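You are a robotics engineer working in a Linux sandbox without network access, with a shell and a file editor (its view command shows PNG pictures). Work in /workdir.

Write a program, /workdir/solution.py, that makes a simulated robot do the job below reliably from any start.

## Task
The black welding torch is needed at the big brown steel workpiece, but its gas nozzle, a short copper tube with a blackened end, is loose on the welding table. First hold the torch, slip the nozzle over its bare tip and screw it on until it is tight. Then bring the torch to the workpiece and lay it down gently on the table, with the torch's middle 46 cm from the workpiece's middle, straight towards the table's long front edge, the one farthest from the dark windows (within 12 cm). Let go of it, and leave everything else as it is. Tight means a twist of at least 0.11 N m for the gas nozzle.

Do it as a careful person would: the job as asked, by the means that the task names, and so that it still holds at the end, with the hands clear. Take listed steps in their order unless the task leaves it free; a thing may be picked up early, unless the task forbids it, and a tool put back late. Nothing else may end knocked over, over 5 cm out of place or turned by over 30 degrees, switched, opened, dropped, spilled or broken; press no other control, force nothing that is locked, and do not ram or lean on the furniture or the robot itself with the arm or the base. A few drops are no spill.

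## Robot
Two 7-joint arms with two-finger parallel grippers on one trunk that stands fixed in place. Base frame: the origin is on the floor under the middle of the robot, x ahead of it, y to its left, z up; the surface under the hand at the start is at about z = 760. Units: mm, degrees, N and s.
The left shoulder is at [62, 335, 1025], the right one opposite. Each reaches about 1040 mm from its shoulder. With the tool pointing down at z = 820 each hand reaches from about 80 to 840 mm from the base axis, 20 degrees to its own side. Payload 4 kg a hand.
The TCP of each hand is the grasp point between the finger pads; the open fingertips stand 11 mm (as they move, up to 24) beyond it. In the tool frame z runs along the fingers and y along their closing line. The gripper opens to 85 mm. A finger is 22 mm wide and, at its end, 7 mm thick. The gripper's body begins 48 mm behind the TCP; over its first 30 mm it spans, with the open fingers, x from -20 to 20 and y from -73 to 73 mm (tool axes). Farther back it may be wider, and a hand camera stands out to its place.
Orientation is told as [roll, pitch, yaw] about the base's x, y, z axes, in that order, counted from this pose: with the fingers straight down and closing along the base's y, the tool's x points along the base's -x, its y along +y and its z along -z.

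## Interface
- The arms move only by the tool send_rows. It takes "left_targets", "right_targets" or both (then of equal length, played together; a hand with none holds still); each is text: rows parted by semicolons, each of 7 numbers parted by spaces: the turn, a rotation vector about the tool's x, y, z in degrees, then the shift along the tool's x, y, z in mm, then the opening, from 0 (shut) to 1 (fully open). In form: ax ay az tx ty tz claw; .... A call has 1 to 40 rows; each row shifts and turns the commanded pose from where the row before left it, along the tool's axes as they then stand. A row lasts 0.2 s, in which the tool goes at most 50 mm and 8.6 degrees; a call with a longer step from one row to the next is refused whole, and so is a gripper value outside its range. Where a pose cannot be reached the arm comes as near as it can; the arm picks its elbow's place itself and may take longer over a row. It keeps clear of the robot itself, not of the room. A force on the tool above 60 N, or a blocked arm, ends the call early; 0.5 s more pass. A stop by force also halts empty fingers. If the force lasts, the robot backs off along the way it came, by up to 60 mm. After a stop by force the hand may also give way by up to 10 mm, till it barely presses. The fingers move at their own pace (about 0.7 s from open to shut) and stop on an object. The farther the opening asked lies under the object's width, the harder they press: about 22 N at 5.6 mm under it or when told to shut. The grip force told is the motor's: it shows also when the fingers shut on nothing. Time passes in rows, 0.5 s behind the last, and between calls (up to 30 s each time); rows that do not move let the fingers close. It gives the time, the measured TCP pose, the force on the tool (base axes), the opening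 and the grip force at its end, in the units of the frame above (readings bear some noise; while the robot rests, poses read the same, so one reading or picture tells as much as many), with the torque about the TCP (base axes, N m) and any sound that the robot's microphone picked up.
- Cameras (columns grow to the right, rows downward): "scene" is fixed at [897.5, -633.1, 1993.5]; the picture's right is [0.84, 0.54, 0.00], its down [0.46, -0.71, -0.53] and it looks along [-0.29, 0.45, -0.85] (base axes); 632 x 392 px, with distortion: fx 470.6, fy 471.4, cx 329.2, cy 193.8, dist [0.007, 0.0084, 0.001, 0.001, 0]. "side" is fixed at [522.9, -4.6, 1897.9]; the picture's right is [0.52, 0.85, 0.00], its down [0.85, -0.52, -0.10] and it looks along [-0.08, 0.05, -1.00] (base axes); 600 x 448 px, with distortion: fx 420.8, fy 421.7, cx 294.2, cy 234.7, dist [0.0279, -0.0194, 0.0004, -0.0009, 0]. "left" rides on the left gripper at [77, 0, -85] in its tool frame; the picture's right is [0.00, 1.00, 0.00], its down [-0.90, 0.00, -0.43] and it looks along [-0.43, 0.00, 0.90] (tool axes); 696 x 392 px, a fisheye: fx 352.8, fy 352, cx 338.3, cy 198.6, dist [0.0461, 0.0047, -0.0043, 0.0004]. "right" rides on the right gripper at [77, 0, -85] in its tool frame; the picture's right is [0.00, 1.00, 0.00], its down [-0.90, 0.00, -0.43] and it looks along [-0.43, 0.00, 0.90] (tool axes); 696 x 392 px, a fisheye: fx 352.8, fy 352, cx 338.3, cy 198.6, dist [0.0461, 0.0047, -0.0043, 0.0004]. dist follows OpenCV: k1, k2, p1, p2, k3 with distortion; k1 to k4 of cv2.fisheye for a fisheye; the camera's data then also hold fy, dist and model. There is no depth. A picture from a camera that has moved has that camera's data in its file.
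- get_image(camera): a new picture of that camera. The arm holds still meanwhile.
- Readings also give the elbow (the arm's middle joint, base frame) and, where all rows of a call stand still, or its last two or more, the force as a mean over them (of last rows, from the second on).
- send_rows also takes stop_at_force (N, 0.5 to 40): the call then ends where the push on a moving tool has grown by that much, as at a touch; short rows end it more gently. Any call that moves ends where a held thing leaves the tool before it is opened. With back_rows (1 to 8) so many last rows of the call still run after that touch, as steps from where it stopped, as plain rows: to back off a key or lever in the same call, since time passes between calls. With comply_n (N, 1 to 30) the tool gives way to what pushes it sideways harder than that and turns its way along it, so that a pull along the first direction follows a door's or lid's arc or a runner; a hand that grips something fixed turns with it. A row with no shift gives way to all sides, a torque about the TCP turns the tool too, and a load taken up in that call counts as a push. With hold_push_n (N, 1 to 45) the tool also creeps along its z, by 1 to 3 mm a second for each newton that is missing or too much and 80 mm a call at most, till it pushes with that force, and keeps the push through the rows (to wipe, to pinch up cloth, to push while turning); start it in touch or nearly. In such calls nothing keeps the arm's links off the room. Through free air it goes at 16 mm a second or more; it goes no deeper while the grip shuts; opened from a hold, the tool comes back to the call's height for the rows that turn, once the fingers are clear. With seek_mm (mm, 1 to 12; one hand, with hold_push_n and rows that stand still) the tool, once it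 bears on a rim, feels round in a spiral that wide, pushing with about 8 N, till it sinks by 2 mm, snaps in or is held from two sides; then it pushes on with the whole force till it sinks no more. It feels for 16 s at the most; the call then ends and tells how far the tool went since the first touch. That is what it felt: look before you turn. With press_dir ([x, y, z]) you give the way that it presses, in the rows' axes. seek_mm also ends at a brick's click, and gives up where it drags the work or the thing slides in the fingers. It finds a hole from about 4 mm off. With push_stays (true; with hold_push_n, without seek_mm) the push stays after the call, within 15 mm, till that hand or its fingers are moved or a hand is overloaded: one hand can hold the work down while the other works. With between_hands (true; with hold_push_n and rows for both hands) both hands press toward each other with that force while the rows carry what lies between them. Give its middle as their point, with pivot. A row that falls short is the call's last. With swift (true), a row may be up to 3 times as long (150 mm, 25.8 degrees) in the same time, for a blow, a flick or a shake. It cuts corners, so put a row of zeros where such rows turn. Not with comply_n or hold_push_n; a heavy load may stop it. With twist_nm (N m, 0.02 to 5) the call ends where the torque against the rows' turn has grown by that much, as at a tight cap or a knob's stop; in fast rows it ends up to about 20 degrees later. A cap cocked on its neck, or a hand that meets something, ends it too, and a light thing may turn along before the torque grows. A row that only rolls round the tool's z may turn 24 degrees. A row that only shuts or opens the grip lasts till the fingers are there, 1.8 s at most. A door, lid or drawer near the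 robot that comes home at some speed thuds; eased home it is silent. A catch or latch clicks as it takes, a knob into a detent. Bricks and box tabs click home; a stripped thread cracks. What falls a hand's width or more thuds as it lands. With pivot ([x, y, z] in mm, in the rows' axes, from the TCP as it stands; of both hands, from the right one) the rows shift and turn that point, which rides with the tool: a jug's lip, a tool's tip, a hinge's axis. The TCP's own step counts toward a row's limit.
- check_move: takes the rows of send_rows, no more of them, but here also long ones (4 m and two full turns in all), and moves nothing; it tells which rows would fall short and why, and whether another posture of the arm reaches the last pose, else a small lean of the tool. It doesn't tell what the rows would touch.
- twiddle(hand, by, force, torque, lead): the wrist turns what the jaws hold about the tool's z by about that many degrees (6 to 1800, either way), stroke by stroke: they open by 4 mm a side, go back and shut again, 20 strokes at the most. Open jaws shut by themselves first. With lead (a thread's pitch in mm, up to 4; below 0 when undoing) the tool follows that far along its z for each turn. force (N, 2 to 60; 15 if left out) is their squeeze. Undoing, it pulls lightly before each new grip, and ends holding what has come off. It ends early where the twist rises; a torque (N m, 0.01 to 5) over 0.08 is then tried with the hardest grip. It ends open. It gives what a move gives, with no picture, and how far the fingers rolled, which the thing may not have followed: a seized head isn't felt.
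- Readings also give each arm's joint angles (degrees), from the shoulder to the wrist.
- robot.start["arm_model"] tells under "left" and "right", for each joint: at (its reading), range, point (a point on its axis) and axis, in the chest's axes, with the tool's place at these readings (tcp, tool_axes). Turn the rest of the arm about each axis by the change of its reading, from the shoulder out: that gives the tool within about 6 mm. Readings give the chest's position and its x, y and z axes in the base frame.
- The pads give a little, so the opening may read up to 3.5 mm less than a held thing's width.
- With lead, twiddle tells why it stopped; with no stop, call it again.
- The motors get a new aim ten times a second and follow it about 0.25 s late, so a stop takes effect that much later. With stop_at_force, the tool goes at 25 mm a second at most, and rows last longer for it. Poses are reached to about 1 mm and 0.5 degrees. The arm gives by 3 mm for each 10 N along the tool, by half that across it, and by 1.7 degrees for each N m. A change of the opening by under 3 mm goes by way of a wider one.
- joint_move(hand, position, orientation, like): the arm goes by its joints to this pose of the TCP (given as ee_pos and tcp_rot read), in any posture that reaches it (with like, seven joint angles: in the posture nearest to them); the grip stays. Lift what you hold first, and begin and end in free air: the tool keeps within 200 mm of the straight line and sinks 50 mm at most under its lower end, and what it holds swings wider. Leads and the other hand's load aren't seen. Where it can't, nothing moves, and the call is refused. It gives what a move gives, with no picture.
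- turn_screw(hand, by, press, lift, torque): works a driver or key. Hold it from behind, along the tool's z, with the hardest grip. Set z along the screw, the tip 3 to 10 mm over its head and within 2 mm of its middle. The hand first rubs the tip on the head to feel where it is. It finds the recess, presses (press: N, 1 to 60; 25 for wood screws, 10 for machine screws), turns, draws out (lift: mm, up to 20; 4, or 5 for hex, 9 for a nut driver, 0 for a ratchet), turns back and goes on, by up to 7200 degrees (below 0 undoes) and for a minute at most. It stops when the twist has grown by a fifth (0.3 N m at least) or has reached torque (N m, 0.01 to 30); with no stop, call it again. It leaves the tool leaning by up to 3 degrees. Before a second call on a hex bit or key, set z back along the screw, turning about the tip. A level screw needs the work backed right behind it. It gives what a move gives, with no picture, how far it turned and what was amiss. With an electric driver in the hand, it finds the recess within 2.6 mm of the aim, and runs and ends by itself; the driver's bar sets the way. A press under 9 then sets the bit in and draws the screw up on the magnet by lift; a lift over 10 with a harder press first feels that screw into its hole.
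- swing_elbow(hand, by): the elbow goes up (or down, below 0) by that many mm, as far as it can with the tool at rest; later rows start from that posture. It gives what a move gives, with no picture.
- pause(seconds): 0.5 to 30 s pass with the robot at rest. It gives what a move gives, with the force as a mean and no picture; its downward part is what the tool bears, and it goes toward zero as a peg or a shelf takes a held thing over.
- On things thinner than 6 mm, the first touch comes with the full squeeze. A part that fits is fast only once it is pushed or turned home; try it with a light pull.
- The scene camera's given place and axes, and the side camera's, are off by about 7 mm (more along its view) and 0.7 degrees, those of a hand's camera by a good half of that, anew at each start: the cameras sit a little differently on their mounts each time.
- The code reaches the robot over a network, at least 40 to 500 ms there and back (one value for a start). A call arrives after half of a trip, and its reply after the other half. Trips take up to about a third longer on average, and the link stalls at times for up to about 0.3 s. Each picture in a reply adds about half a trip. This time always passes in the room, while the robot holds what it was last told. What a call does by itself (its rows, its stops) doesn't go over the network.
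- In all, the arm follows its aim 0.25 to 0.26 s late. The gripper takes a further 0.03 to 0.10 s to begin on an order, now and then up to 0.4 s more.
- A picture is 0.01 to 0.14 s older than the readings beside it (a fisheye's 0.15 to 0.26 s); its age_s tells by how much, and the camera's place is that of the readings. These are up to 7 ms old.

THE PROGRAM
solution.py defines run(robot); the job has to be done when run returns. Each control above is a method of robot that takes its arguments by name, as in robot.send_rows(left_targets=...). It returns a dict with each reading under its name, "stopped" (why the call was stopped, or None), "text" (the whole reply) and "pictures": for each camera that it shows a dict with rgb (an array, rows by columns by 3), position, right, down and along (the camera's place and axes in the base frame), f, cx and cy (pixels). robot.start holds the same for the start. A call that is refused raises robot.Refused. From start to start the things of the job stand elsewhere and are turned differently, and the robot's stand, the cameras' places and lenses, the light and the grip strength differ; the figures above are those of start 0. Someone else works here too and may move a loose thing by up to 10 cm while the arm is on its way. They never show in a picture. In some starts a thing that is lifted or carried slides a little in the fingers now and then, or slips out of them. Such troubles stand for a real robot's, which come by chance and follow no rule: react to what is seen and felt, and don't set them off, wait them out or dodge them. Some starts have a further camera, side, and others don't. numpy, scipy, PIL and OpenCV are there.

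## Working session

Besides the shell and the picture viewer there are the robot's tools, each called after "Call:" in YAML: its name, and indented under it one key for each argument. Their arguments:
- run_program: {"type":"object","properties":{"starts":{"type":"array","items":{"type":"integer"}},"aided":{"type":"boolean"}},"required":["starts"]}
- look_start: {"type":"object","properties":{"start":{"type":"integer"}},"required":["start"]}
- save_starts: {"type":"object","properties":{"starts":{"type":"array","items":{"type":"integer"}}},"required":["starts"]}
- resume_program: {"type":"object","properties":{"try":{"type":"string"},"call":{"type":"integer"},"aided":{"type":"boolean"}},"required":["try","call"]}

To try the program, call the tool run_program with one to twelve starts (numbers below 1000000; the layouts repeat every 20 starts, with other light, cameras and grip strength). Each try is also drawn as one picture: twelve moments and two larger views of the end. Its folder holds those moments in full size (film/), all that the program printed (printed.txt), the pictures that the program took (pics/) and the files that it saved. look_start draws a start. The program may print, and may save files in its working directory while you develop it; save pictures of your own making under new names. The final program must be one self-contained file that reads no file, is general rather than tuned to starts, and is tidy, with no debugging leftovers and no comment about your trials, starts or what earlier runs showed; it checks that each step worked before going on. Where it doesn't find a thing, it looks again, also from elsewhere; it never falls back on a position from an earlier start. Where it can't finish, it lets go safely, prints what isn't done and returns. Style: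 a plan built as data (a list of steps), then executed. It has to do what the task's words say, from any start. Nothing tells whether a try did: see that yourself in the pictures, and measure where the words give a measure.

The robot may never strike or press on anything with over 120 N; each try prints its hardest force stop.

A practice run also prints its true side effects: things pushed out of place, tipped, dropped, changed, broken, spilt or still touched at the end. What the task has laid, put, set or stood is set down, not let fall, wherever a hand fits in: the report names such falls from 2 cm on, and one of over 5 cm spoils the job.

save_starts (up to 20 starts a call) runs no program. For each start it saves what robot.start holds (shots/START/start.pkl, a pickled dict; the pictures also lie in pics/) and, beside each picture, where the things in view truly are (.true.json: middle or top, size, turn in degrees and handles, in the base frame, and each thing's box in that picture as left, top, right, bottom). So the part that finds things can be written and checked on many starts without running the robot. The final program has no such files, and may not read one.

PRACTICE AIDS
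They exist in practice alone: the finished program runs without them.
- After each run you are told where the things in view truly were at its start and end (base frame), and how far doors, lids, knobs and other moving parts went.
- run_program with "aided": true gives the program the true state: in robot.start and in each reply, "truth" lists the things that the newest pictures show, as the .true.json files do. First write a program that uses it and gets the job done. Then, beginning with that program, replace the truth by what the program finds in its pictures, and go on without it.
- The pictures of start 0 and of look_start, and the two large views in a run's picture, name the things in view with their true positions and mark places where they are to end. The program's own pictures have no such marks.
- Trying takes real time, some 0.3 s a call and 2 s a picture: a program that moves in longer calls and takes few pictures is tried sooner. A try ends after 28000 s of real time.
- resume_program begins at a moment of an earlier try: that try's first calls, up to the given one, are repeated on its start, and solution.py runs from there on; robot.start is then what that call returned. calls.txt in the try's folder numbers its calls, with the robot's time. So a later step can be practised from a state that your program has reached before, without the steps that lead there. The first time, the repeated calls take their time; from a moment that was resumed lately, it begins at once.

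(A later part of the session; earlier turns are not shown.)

View /workdir/dev/m_scene_0.png

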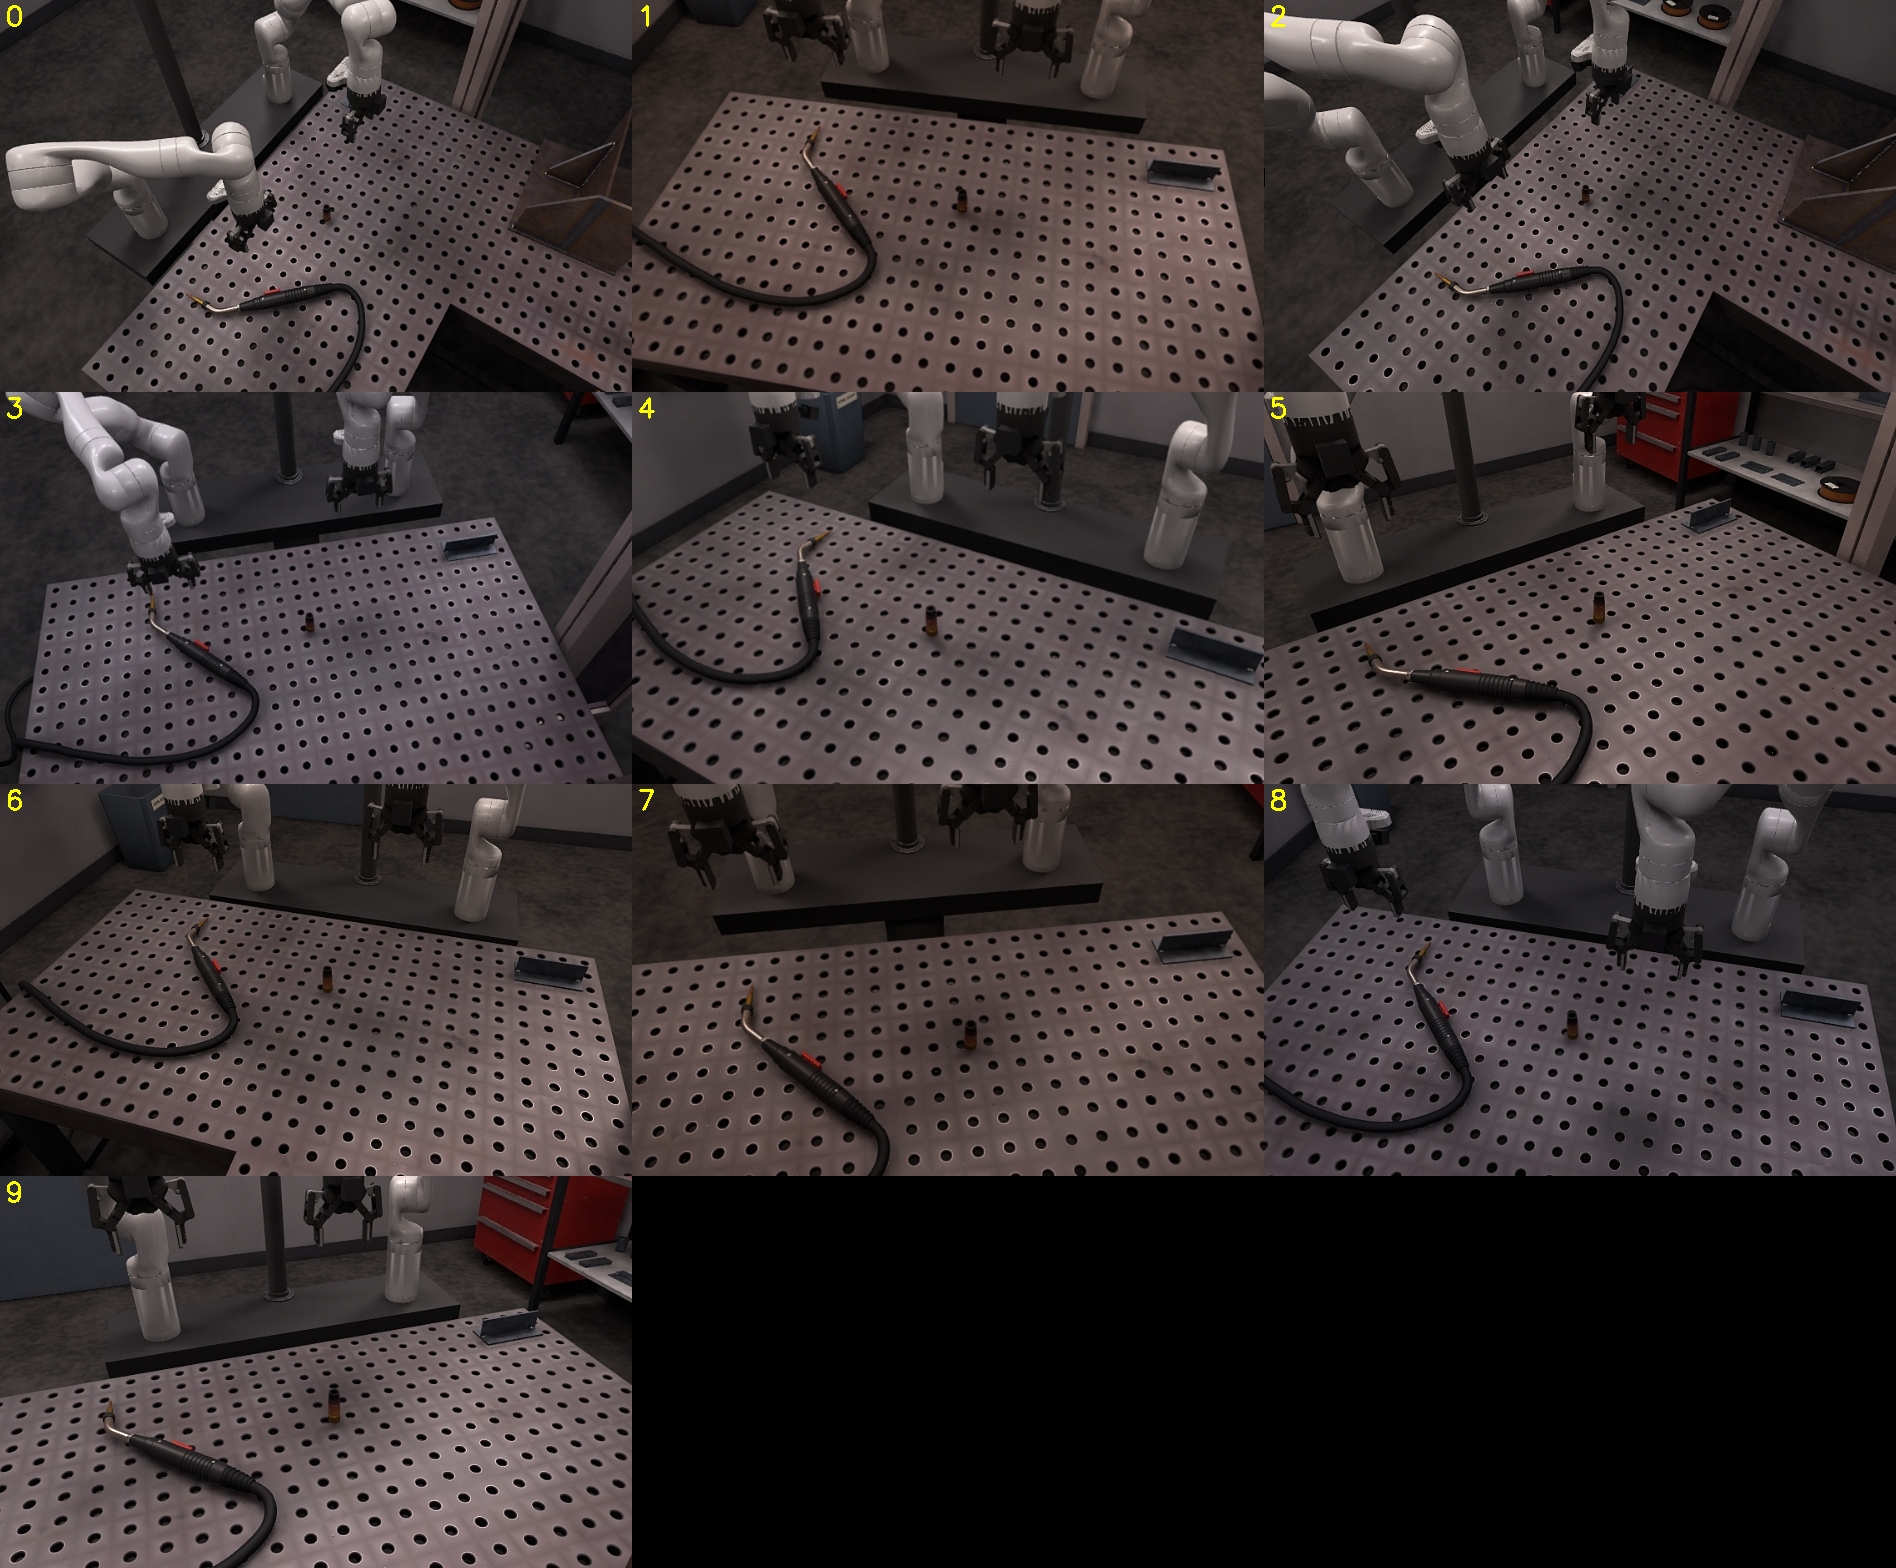

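View /workdir/dev/m_scene_1.png

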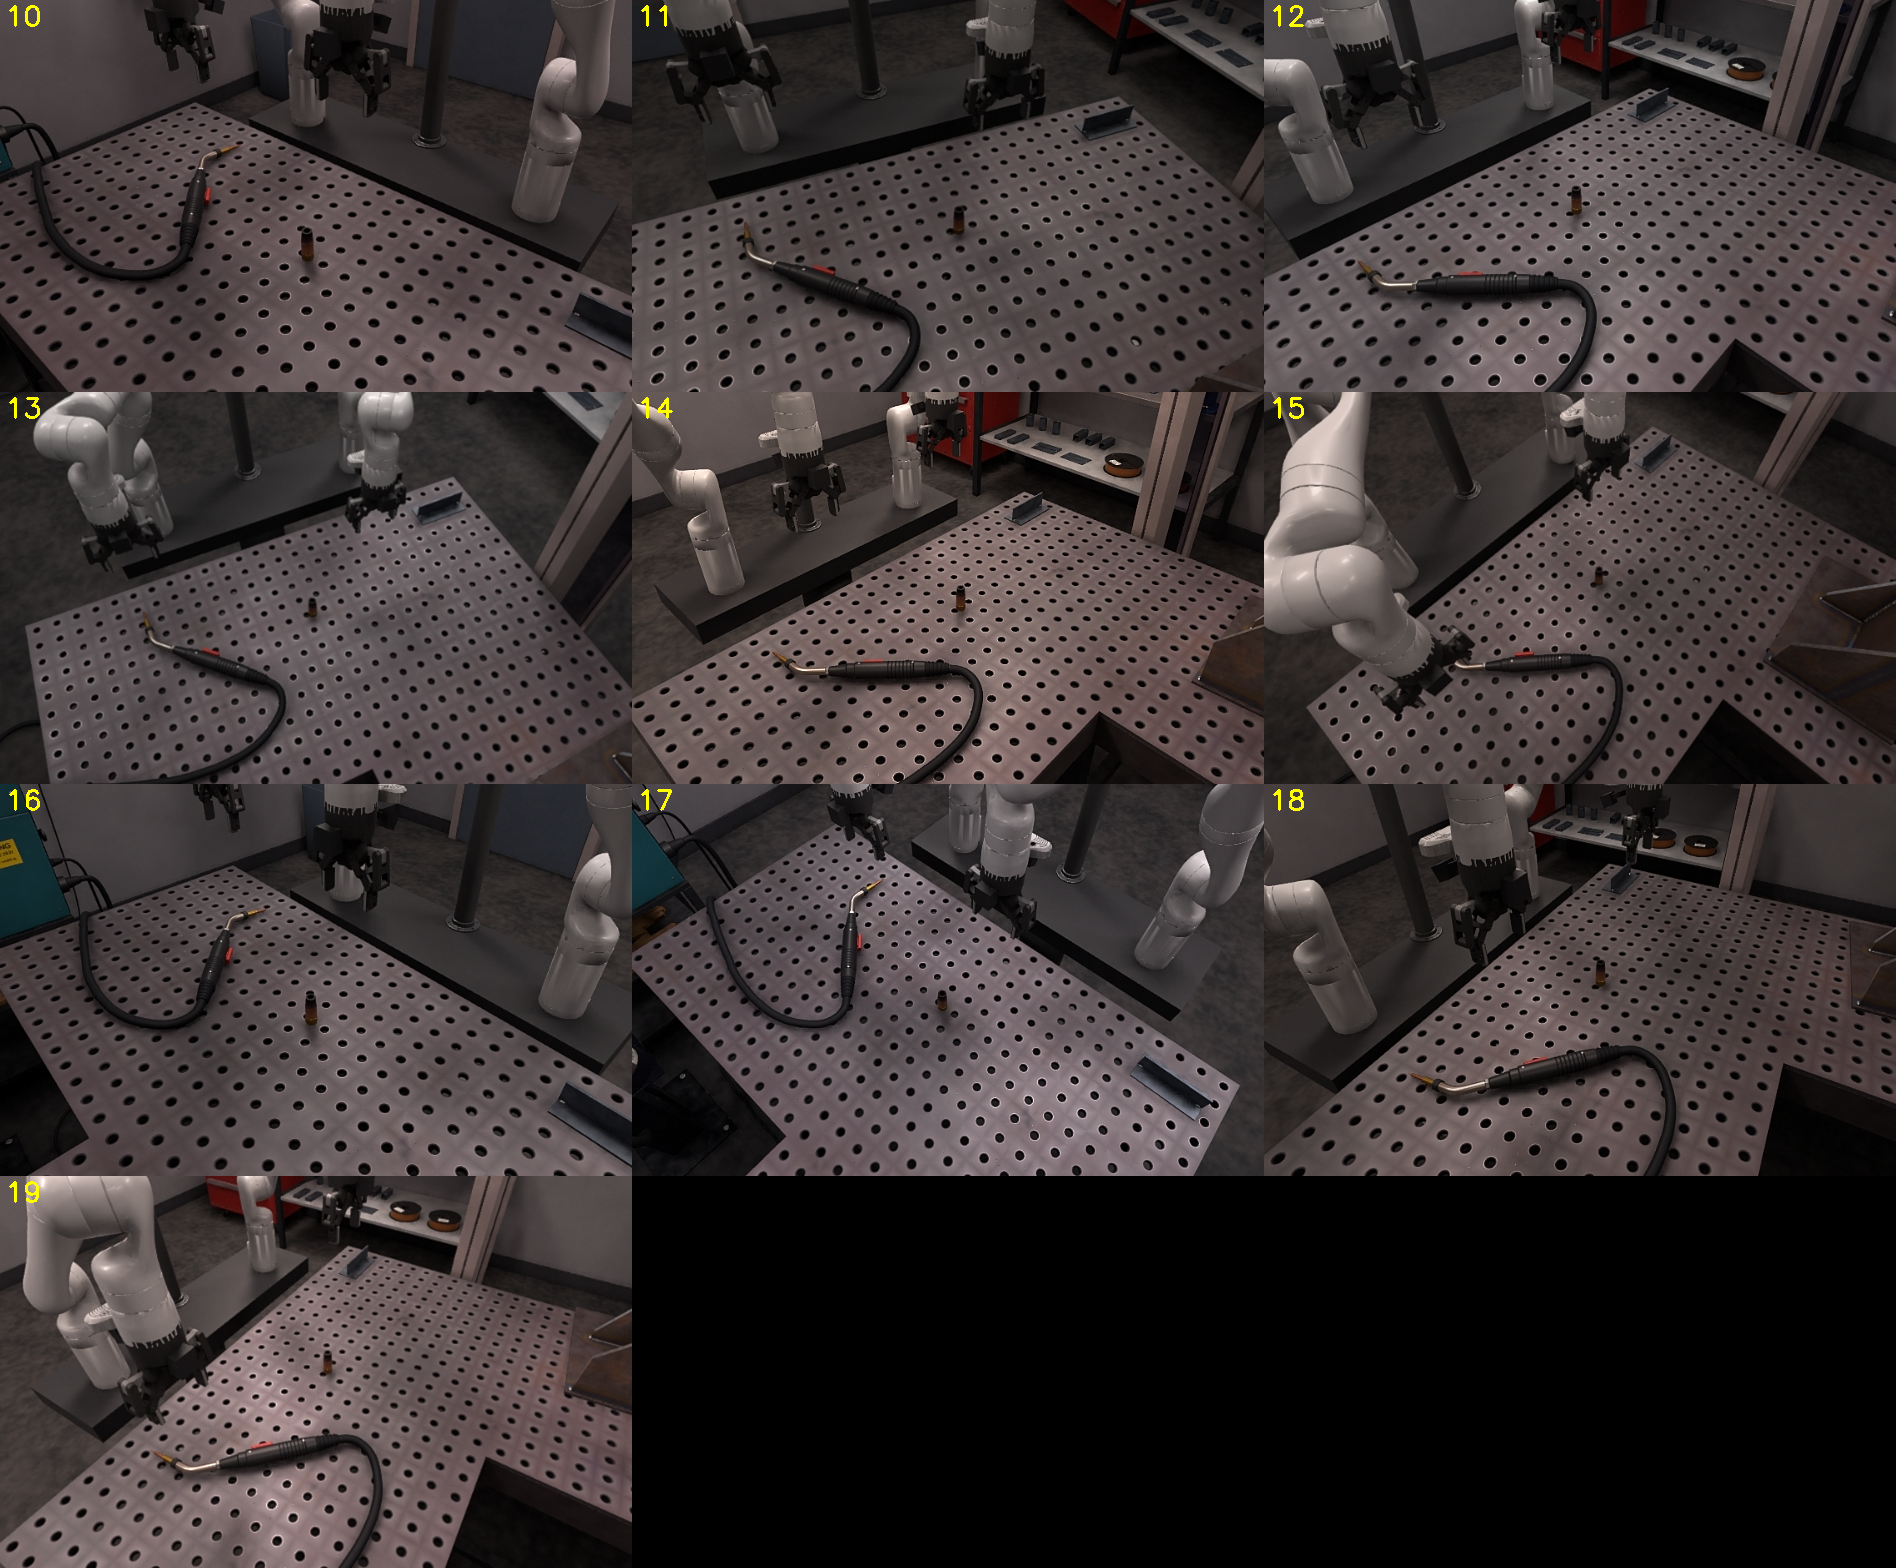

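```bash
cd /workdir; python3 -c "
import pickle,json,glob
for s in range(20):
    d=pickle.load(open(f'shots/{s}/start.pkl','rb'))
    T={}
    for f in glob.glob(f'shots/{s}/pics/*.true.json'):
        for t in json.load(open(f))['things']: T[t['name']]=t
    print(s,list(d['pictures']),d['left_ee_pos'],d['right_ee_pos'],d['chest position'])
    for n,t in T.items():
        print('    ',n,{k:v for k,v in t.items() if k not in('name','box','moves','shut_open','now')})
"
```

```text
0 ['scene', 'right', 'left', 'side'] [538.5, 71.0, 1104.1] [466.3, -279.5, 1020.2] [-0.3, 0.1, 1024.9]
     welding torch {'centre': [471.0, -327.0, 771.0], 'size': [242.0, 38.0, 355.0], 'yaw': -90.0, 'tilt': 98, 'foot_top_z': [711.0, 831.0], 'handles': [[565.0, -287.0, 779.0]]}
     welding table {'top': [686.0, -72.0, 760.0], 'size': [1240.0, 420.0], 'yaw': -90.0}
     torch trigger {'centre': [506.0, -313.0, 774.0], 'axis': [0.7, -0.69, 0.2]}
     gas nozzle {'centre': [500.0, -30.0, 793.0], 'size': [23.0, 23.0, 66.0], 'yaw': -90.0, 'tilt': 0, 'foot_top_z': [760.0, 826.0]}
1 ['scene', 'right', 'left', 'side'] [443.8, 120.8, 1083.9] [467.4, -277.4, 1079.7] [0.1, -0.1, 1024.9]
     welding torch {'centre': [521.0, -277.0, 771.0], 'size': [242.0, 38.0, 355.0], 'yaw': -90.0, 'tilt': 98, 'foot_top_z': [711.0, 831.0], 'handles': [[615.0, -237.0, 779.0]]}
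     welding table {'top': [736.0, -22.0, 760.0], 'size': [1240.0, 420.0], 'yaw': -90.0}
     torch trigger {'centre': [556.0, -263.0, 774.0], 'axis': [0.7, -0.69, 0.2]}
     gas nozzle {'centre': [550.0, 20.0, 793.0], 'size': [23.0, 23.0, 66.0], 'yaw': -90.0, 'tilt': 0, 'foot_top_z': [760.0, 826.0]}
2 ['scene', 'right', 'left', 'side'] [538.0, 76.2, 1030.3] [469.0, -274.9, 1046.9] [-0.0, 0.1, 1024.9]
     welding torch {'centre': [521.0, -327.0, 771.0], 'size': [242.0, 38.0, 355.0], 'yaw': -90.0, 'tilt': 98, 'foot_top_z': [711.0, 831.0], 'handles': [[615.0, -287.0, 779.0]]}
     welding table {'top': [736.0, -72.0, 760.0], 'size': [1240.0, 420.0], 'yaw': -90.0}
     gas nozzle {'centre': [550.0, -30.0, 793.0], 'size': [23.0, 23.0, 66.0], 'yaw': -90.0, 'tilt': 0, 'foot_top_z': [760.0, 826.0]}
     torch trigger {'centre': [556.0, -313.0, 774.0], 'axis': [0.7, -0.69, 0.2]}
3 ['scene', 'right', 'left', 'side'] [446.2, 110.8, 1091.3] [530.8, -333.9, 1007.7] [0.0, -0.0, 1024.7]
     welding torch {'centre': [521.0, -327.0, 771.0], 'size': [242.0, 38.0, 355.0], 'yaw': -90.0, 'tilt': 98, 'foot_top_z': [711.0, 831.0], 'handles': [[615.0, -287.0, 779.0]]}
     welding table {'top': [736.0, -72.0, 760.0], 'size': [1240.0, 420.0], 'yaw': -90.0}
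     torch trigger {'centre': [556.0, -313.0, 774.0], 'axis': [0.7, -0.69, 0.2]}
     gas nozzle {'centre': [550.0, -30.0, 793.0], 'size': [23.0, 23.0, 66.0], 'yaw': -90.0, 'tilt': 0, 'foot_top_z': [760.0, 826.0]}
4 ['scene', 'right', 'left', 'side'] [451.3, 89.1, 1064.8] [525.4, -342.7, 1017.6] [-0.0, -0.0, 1024.8]
     welding torch {'centre': [521.0, -327.0, 771.0], 'size': [242.0, 38.0, 355.0], 'yaw': -90.0, 'tilt': 98, 'foot_top_z': [711.0, 831.0], 'handles': [[615.0, -287.0, 779.0]]}
     welding table {'top': [736.0, -72.0, 760.0], 'size': [1240.0, 420.0], 'yaw': -90.0}
     torch trigger {'centre': [556.0, -313.0, 774.0], 'axis': [0.7, -0.69, 0.2]}
     gas nozzle {'centre': [550.0, -30.0, 793.0], 'size': [23.0, 23.0, 66.0], 'yaw': -90.0, 'tilt': 0, 'foot_top_z': [760.0, 826.0]}
5 ['scene', 'right', 'left', 'side'] [443.6, 120.7, 1078.6] [496.0, -361.0, 1075.6] [-0.0, 0.1, 1024.8]
     welding torch {'centre': [521.0, -277.0, 771.0], 'size': [242.0, 38.0, 355.0], 'yaw': -90.0, 'tilt': 98, 'foot_top_z': [711.0, 831.0], 'handles': [[615.0, -237.0, 779.0]]}
     welding table {'top': [736.0, -22.0, 760.0], 'size': [1240.0, 420.0], 'yaw': -90.0}
     gas nozzle {'centre': [550.0, 20.0, 793.0], 'size': [23.0, 23.0, 66.0], 'yaw': -90.0, 'tilt': 0, 'foot_top_z': [760.0, 826.0]}
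     torch trigger {'centre': [556.0, -263.0, 774.0], 'axis': [0.7, -0.69, 0.2]}
6 ['scene', 'right', 'left', 'side'] [434.4, 151.2, 1088.0] [470.8, -271.8, 1034.8] [0.1, -0.0, 1024.6]
     welding torch {'centre': [471.0, -277.0, 771.0], 'size': [242.0, 38.0, 355.0], 'yaw': -90.0, 'tilt': 98, 'foot_top_z': [711.0, 831.0], 'handles': [[565.0, -237.0, 779.0]]}
     welding table {'top': [686.0, -22.0, 760.0], 'size': [1240.0, 420.0], 'yaw': -90.0}
     torch trigger {'centre': [506.0, -263.0, 774.0], 'axis': [0.7, -0.69, 0.2]}
     gas nozzle {'centre': [500.0, 20.0, 793.0], 'size': [23.0, 23.0, 66.0], 'yaw': -90.0, 'tilt': 0, 'foot_top_z': [760.0, 826.0]}
7 ['scene', 'right', 'left', 'side'] [446.4, 110.5, 1097.8] [480.4, -254.0, 1083.6] [0.1, -0.1, 1024.8]
     welding torch {'centre': [571.0, -227.0, 771.0], 'size': [242.0, 38.0, 355.0], 'yaw': -90.0, 'tilt': 98, 'foot_top_z': [711.0, 831.0], 'handles': [[665.0, -187.0, 779.0]]}
     welding table {'top': [786.0, 28.0, 760.0], 'size': [1240.0, 420.0], 'yaw': -90.0}
     torch trigger {'centre': [606.0, -213.0, 774.0], 'axis': [0.7, -0.69, 0.2]}
     gas nozzle {'centre': [600.0, 70.0, 793.0], 'size': [23.0, 23.0, 66.0], 'yaw': -90.0, 'tilt': 0, 'foot_top_z': [760.0, 826.0]}
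8 ['scene', 'right', 'left', 'side'] [530.7, 115.9, 1028.6] [474.1, -410.4, 1013.0] [-0.2, -0.0, 1024.8]
     welding torch {'centre': [471.0, -327.0, 771.0], 'size': [242.0, 38.0, 355.0], 'yaw': -90.0, 'tilt': 98, 'foot_top_z': [711.0, 831.0], 'handles': [[565.0, -287.0, 779.0]]}
     welding table {'top': [686.0, -72.0, 760.0], 'size': [1240.0, 420.0], 'yaw': -90.0}
     torch trigger {'centre': [506.0, -313.0, 774.0], 'axis': [0.7, -0.69, 0.2]}
     gas nozzle {'centre': [500.0, -30.0, 793.0], 'size': [23.0, 23.0, 66.0], 'yaw': -90.0, 'tilt': 0, 'foot_top_z': [760.0, 826.0]}
9 ['scene', 'right', 'left', 'side'] [373.1, 47.3, 1050.3] [453.6, -299.5, 1108.2] [-0.1, -0.0, 1024.9]
     welding torch {'centre': [521.0, -327.0, 771.0], 'size': [242.0, 38.0, 355.0], 'yaw': -90.0, 'tilt': 98, 'foot_top_z': [711.0, 831.0], 'handles': [[615.0, -287.0, 779.0]]}
     welding table {'top': [736.0, -72.0, 760.0], 'size': [1240.0, 420.0], 'yaw': -90.0}
     gas nozzle {'centre': [550.0, -30.0, 793.0], 'size': [23.0, 23.0, 66.0], 'yaw': -90.0, 'tilt': 0, 'foot_top_z': [760.0, 826.0]}
     torch trigger {'centre': [556.0, -313.0, 774.0], 'axis': [0.7, -0.69, 0.2]}
10 ['scene', 'right', 'left', 'side'] [446.1, 111.0, 1073.8] [496.5, -221.4, 1053.1] [0.1, -0.1, 1024.9]
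     welding torch {'centre': [471.0, -227.0, 771.0], 'size': [242.0, 38.0, 355.0], 'yaw': -90.0, 'tilt': 98, 'foot_top_z': [711.0, 831.0], 'handles': [[565.0, -187.0, 779.0]]}
     welding table {'top': [686.0, 28.0, 760.0], 'size': [1240.0, 420.0], 'yaw': -90.0}
     torch trigger {'centre': [506.0, -213.0, 774.0], 'axis': [0.7, -0.69, 0.2]}
     gas nozzle {'centre': [500.0, 70.0, 793.0], 'size': [23.0, 23.0, 66.0], 'yaw': -90.0, 'tilt': 0, 'foot_top_z': [760.0, 826.0]}
11 ['scene', 'right', 'left', 'side'] [531.7, 112.2, 1012.4] [445.2, -311.9, 1090.0] [0.0, -0.0, 1024.9]
     welding torch {'centre': [521.0, -277.0, 771.0], 'size': [242.0, 38.0, 355.0], 'yaw': -90.0, 'tilt': 98, 'foot_top_z': [711.0, 831.0], 'handles': [[615.0, -237.0, 779.0]]}
     welding table {'top': [736.0, -22.0, 760.0], 'size': [1240.0, 420.0], 'yaw': -90.0}
     gas nozzle {'centre': [550.0, 20.0, 793.0], 'size': [23.0, 23.0, 66.0], 'yaw': -90.0, 'tilt': 0, 'foot_top_z': [760.0, 826.0]}
     torch trigger {'centre': [556.0, -263.0, 774.0], 'axis': [0.7, -0.69, 0.2]}
12 ['scene', 'right', 'left', 'side'] [444.1, 119.4, 1071.0] [458.0, -292.9, 1061.2] [0.1, 0.1, 1024.8]
     welding torch {'centre': [521.0, -277.0, 771.0], 'size': [242.0, 38.0, 355.0], 'yaw': -90.0, 'tilt': 98, 'foot_top_z': [711.0, 831.0], 'handles': [[615.0, -237.0, 779.0]]}
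     welding table {'top': [736.0, -22.0, 760.0], 'size': [1240.0, 420.0], 'yaw': -90.0}
     torch trigger {'centre': [556.0, -263.0, 774.0], 'axis': [0.7, -0.69, 0.2]}
     gas nozzle {'centre': [550.0, 20.0, 793.0], 'size': [23.0, 23.0, 66.0], 'yaw': -90.0, 'tilt': 0, 'foot_top_z': [760.0, 826.0]}
13 ['scene', 'right', 'left', 'side'] [522.4, 149.6, 1020.9] [474.4, -392.4, 1108.8] [0.0, -0.1, 1024.9]
     welding torch {'centre': [521.0, -327.0, 771.0], 'size': [242.0, 38.0, 355.0], 'yaw': -90.0, 'tilt': 98, 'foot_top_z': [711.0, 831.0], 'handles': [[615.0, -287.0, 779.0]]}
     welding table {'top': [736.0, -72.0, 760.0], 'size': [1240.0, 420.0], 'yaw': -90.0}
     gas nozzle {'centre': [550.0, -30.0, 793.0], 'size': [23.0, 23.0, 66.0], 'yaw': -90.0, 'tilt': 0, 'foot_top_z': [760.0, 826.0]}
     torch trigger {'centre': [556.0, -313.0, 774.0], 'axis': [0.7, -0.69, 0.2]}
     tee joint test piece {'centre': [370.0, 470.0, 785.0], 'size': [150.0, 70.0, 50.0], 'yaw': -90.0, 'tilt': 0, 'foot_top_z': [760.0, 810.0]}
14 ['scene', 'right', 'left', 'side'] [444.5, 118.2, 1084.4] [473.5, -267.1, 1085.5] [-0.2, -0.1, 1024.9]
     welding torch {'centre': [571.0, -277.0, 771.0], 'size': [242.0, 38.0, 355.0], 'yaw': -90.0, 'tilt': 98, 'foot_top_z': [711.0, 831.0], 'handles': [[665.0, -237.0, 779.0]]}
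     welding table {'top': [786.0, -22.0, 760.0], 'size': [1240.0, 420.0], 'yaw': -90.0}
     torch trigger {'centre': [606.0, -263.0, 774.0], 'axis': [0.7, -0.69, 0.2]}
     gas nozzle {'centre': [600.0, 20.0, 793.0], 'size': [23.0, 23.0, 66.0], 'yaw': -90.0, 'tilt': 0, 'foot_top_z': [760.0, 826.0]}
15 ['scene', 'right', 'left', 'side'] [453.4, 76.3, 1058.5] [534.0, -417.5, 1042.8] [0.0, 0.1, 1024.8]
     welding torch {'centre': [471.0, -277.0, 771.0], 'size': [242.0, 38.0, 355.0], 'yaw': -90.0, 'tilt': 98, 'foot_top_z': [711.0, 831.0], 'handles': [[565.0, -237.0, 779.0]]}
     welding table {'top': [686.0, -22.0, 760.0], 'size': [1240.0, 420.0], 'yaw': -90.0}
     gas nozzle {'centre': [500.0, 20.0, 793.0], 'size': [23.0, 23.0, 66.0], 'yaw': -90.0, 'tilt': 0, 'foot_top_z': [760.0, 826.0]}
     torch trigger {'centre': [506.0, -263.0, 774.0], 'axis': [0.7, -0.69, 0.2]}
16 ['scene', 'right', 'left', 'side'] [454.8, 68.2, 1052.0] [457.5, -293.7, 1072.8] [0.2, 0.1, 1024.9]
     welding torch {'centre': [471.0, -277.0, 771.0], 'size': [242.0, 38.0, 355.0], 'yaw': -90.0, 'tilt': 98, 'foot_top_z': [711.0, 831.0], 'handles': [[565.0, -237.0, 779.0]]}
     welding table {'top': [686.0, -22.0, 760.0], 'size': [1240.0, 420.0], 'yaw': -90.0}
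     gas nozzle {'centre': [500.0, 20.0, 793.0], 'size': [23.0, 23.0, 66.0], 'yaw': -90.0, 'tilt': 0, 'foot_top_z': [760.0, 826.0]}
     torch trigger {'centre': [506.0, -263.0, 774.0], 'axis': [0.7, -0.69, 0.2]}
17 ['scene', 'right', 'left', 'side'] [453.6, 76.9, 1044.2] [471.2, -271.2, 1035.7] [-0.2, 0.0, 1024.8]
     welding torch {'centre': [521.0, -277.0, 771.0], 'size': [242.0, 38.0, 355.0], 'yaw': -90.0, 'tilt': 98, 'foot_top_z': [711.0, 831.0], 'handles': [[615.0, -237.0, 779.0]]}
     welding table {'top': [736.0, -22.0, 760.0], 'size': [1240.0, 420.0], 'yaw': -90.0}
     torch trigger {'centre': [556.0, -263.0, 774.0], 'axis': [0.7, -0.69, 0.2]}
     gas nozzle {'centre': [550.0, 20.0, 793.0], 'size': [23.0, 23.0, 66.0], 'yaw': -90.0, 'tilt': 0, 'foot_top_z': [760.0, 826.0]}
18 ['scene', 'right', 'left', 'side'] [511.6, 182.8, 1034.7] [472.9, -267.9, 1049.2] [0.0, 0.0, 1024.9]
     welding torch {'centre': [471.0, -277.0, 771.0], 'size': [242.0, 38.0, 355.0], 'yaw': -90.0, 'tilt': 98, 'foot_top_z': [711.0, 831.0], 'handles': [[565.0, -237.0, 779.0]]}
     welding table {'top': [686.0, -22.0, 760.0], 'size': [1240.0, 420.0], 'yaw': -90.0}
     torch trigger {'centre': [506.0, -263.0, 774.0], 'axis': [0.7, -0.69, 0.2]}
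     gas nozzle {'centre': [500.0, 20.0, 793.0], 'size': [23.0, 23.0, 66.0], 'yaw': -90.0, 'tilt': 0, 'foot_top_z': [760.0, 826.0]}
19 ['scene', 'right', 'left', 'side'] [540.6, 55.7, 1111.8] [515.2, -422.3, 1023.1] [-0.0, -0.1, 1024.7]
     welding torch {'centre': [521.0, -327.0, 771.0], 'size': [242.0, 38.0, 355.0], 'yaw': -90.0, 'tilt': 98, 'foot_top_z': [711.0, 831.0], 'handles': [[615.0, -287.0, 779.0]]}
     welding table {'top': [736.0, -72.0, 760.0], 'size': [1240.0, 420.0], 'yaw': -90.0}
     torch trigger {'centre': [556.0, -313.0, 774.0], 'axis': [0.7, -0.69, 0.2]}
     gas nozzle {'centre': [550.0, -30.0, 793.0], 'size': [23.0, 23.0, 66.0], 'yaw': -90.0, 'tilt': 0, 'foot_top_z': [760.0, 826.0]}
```

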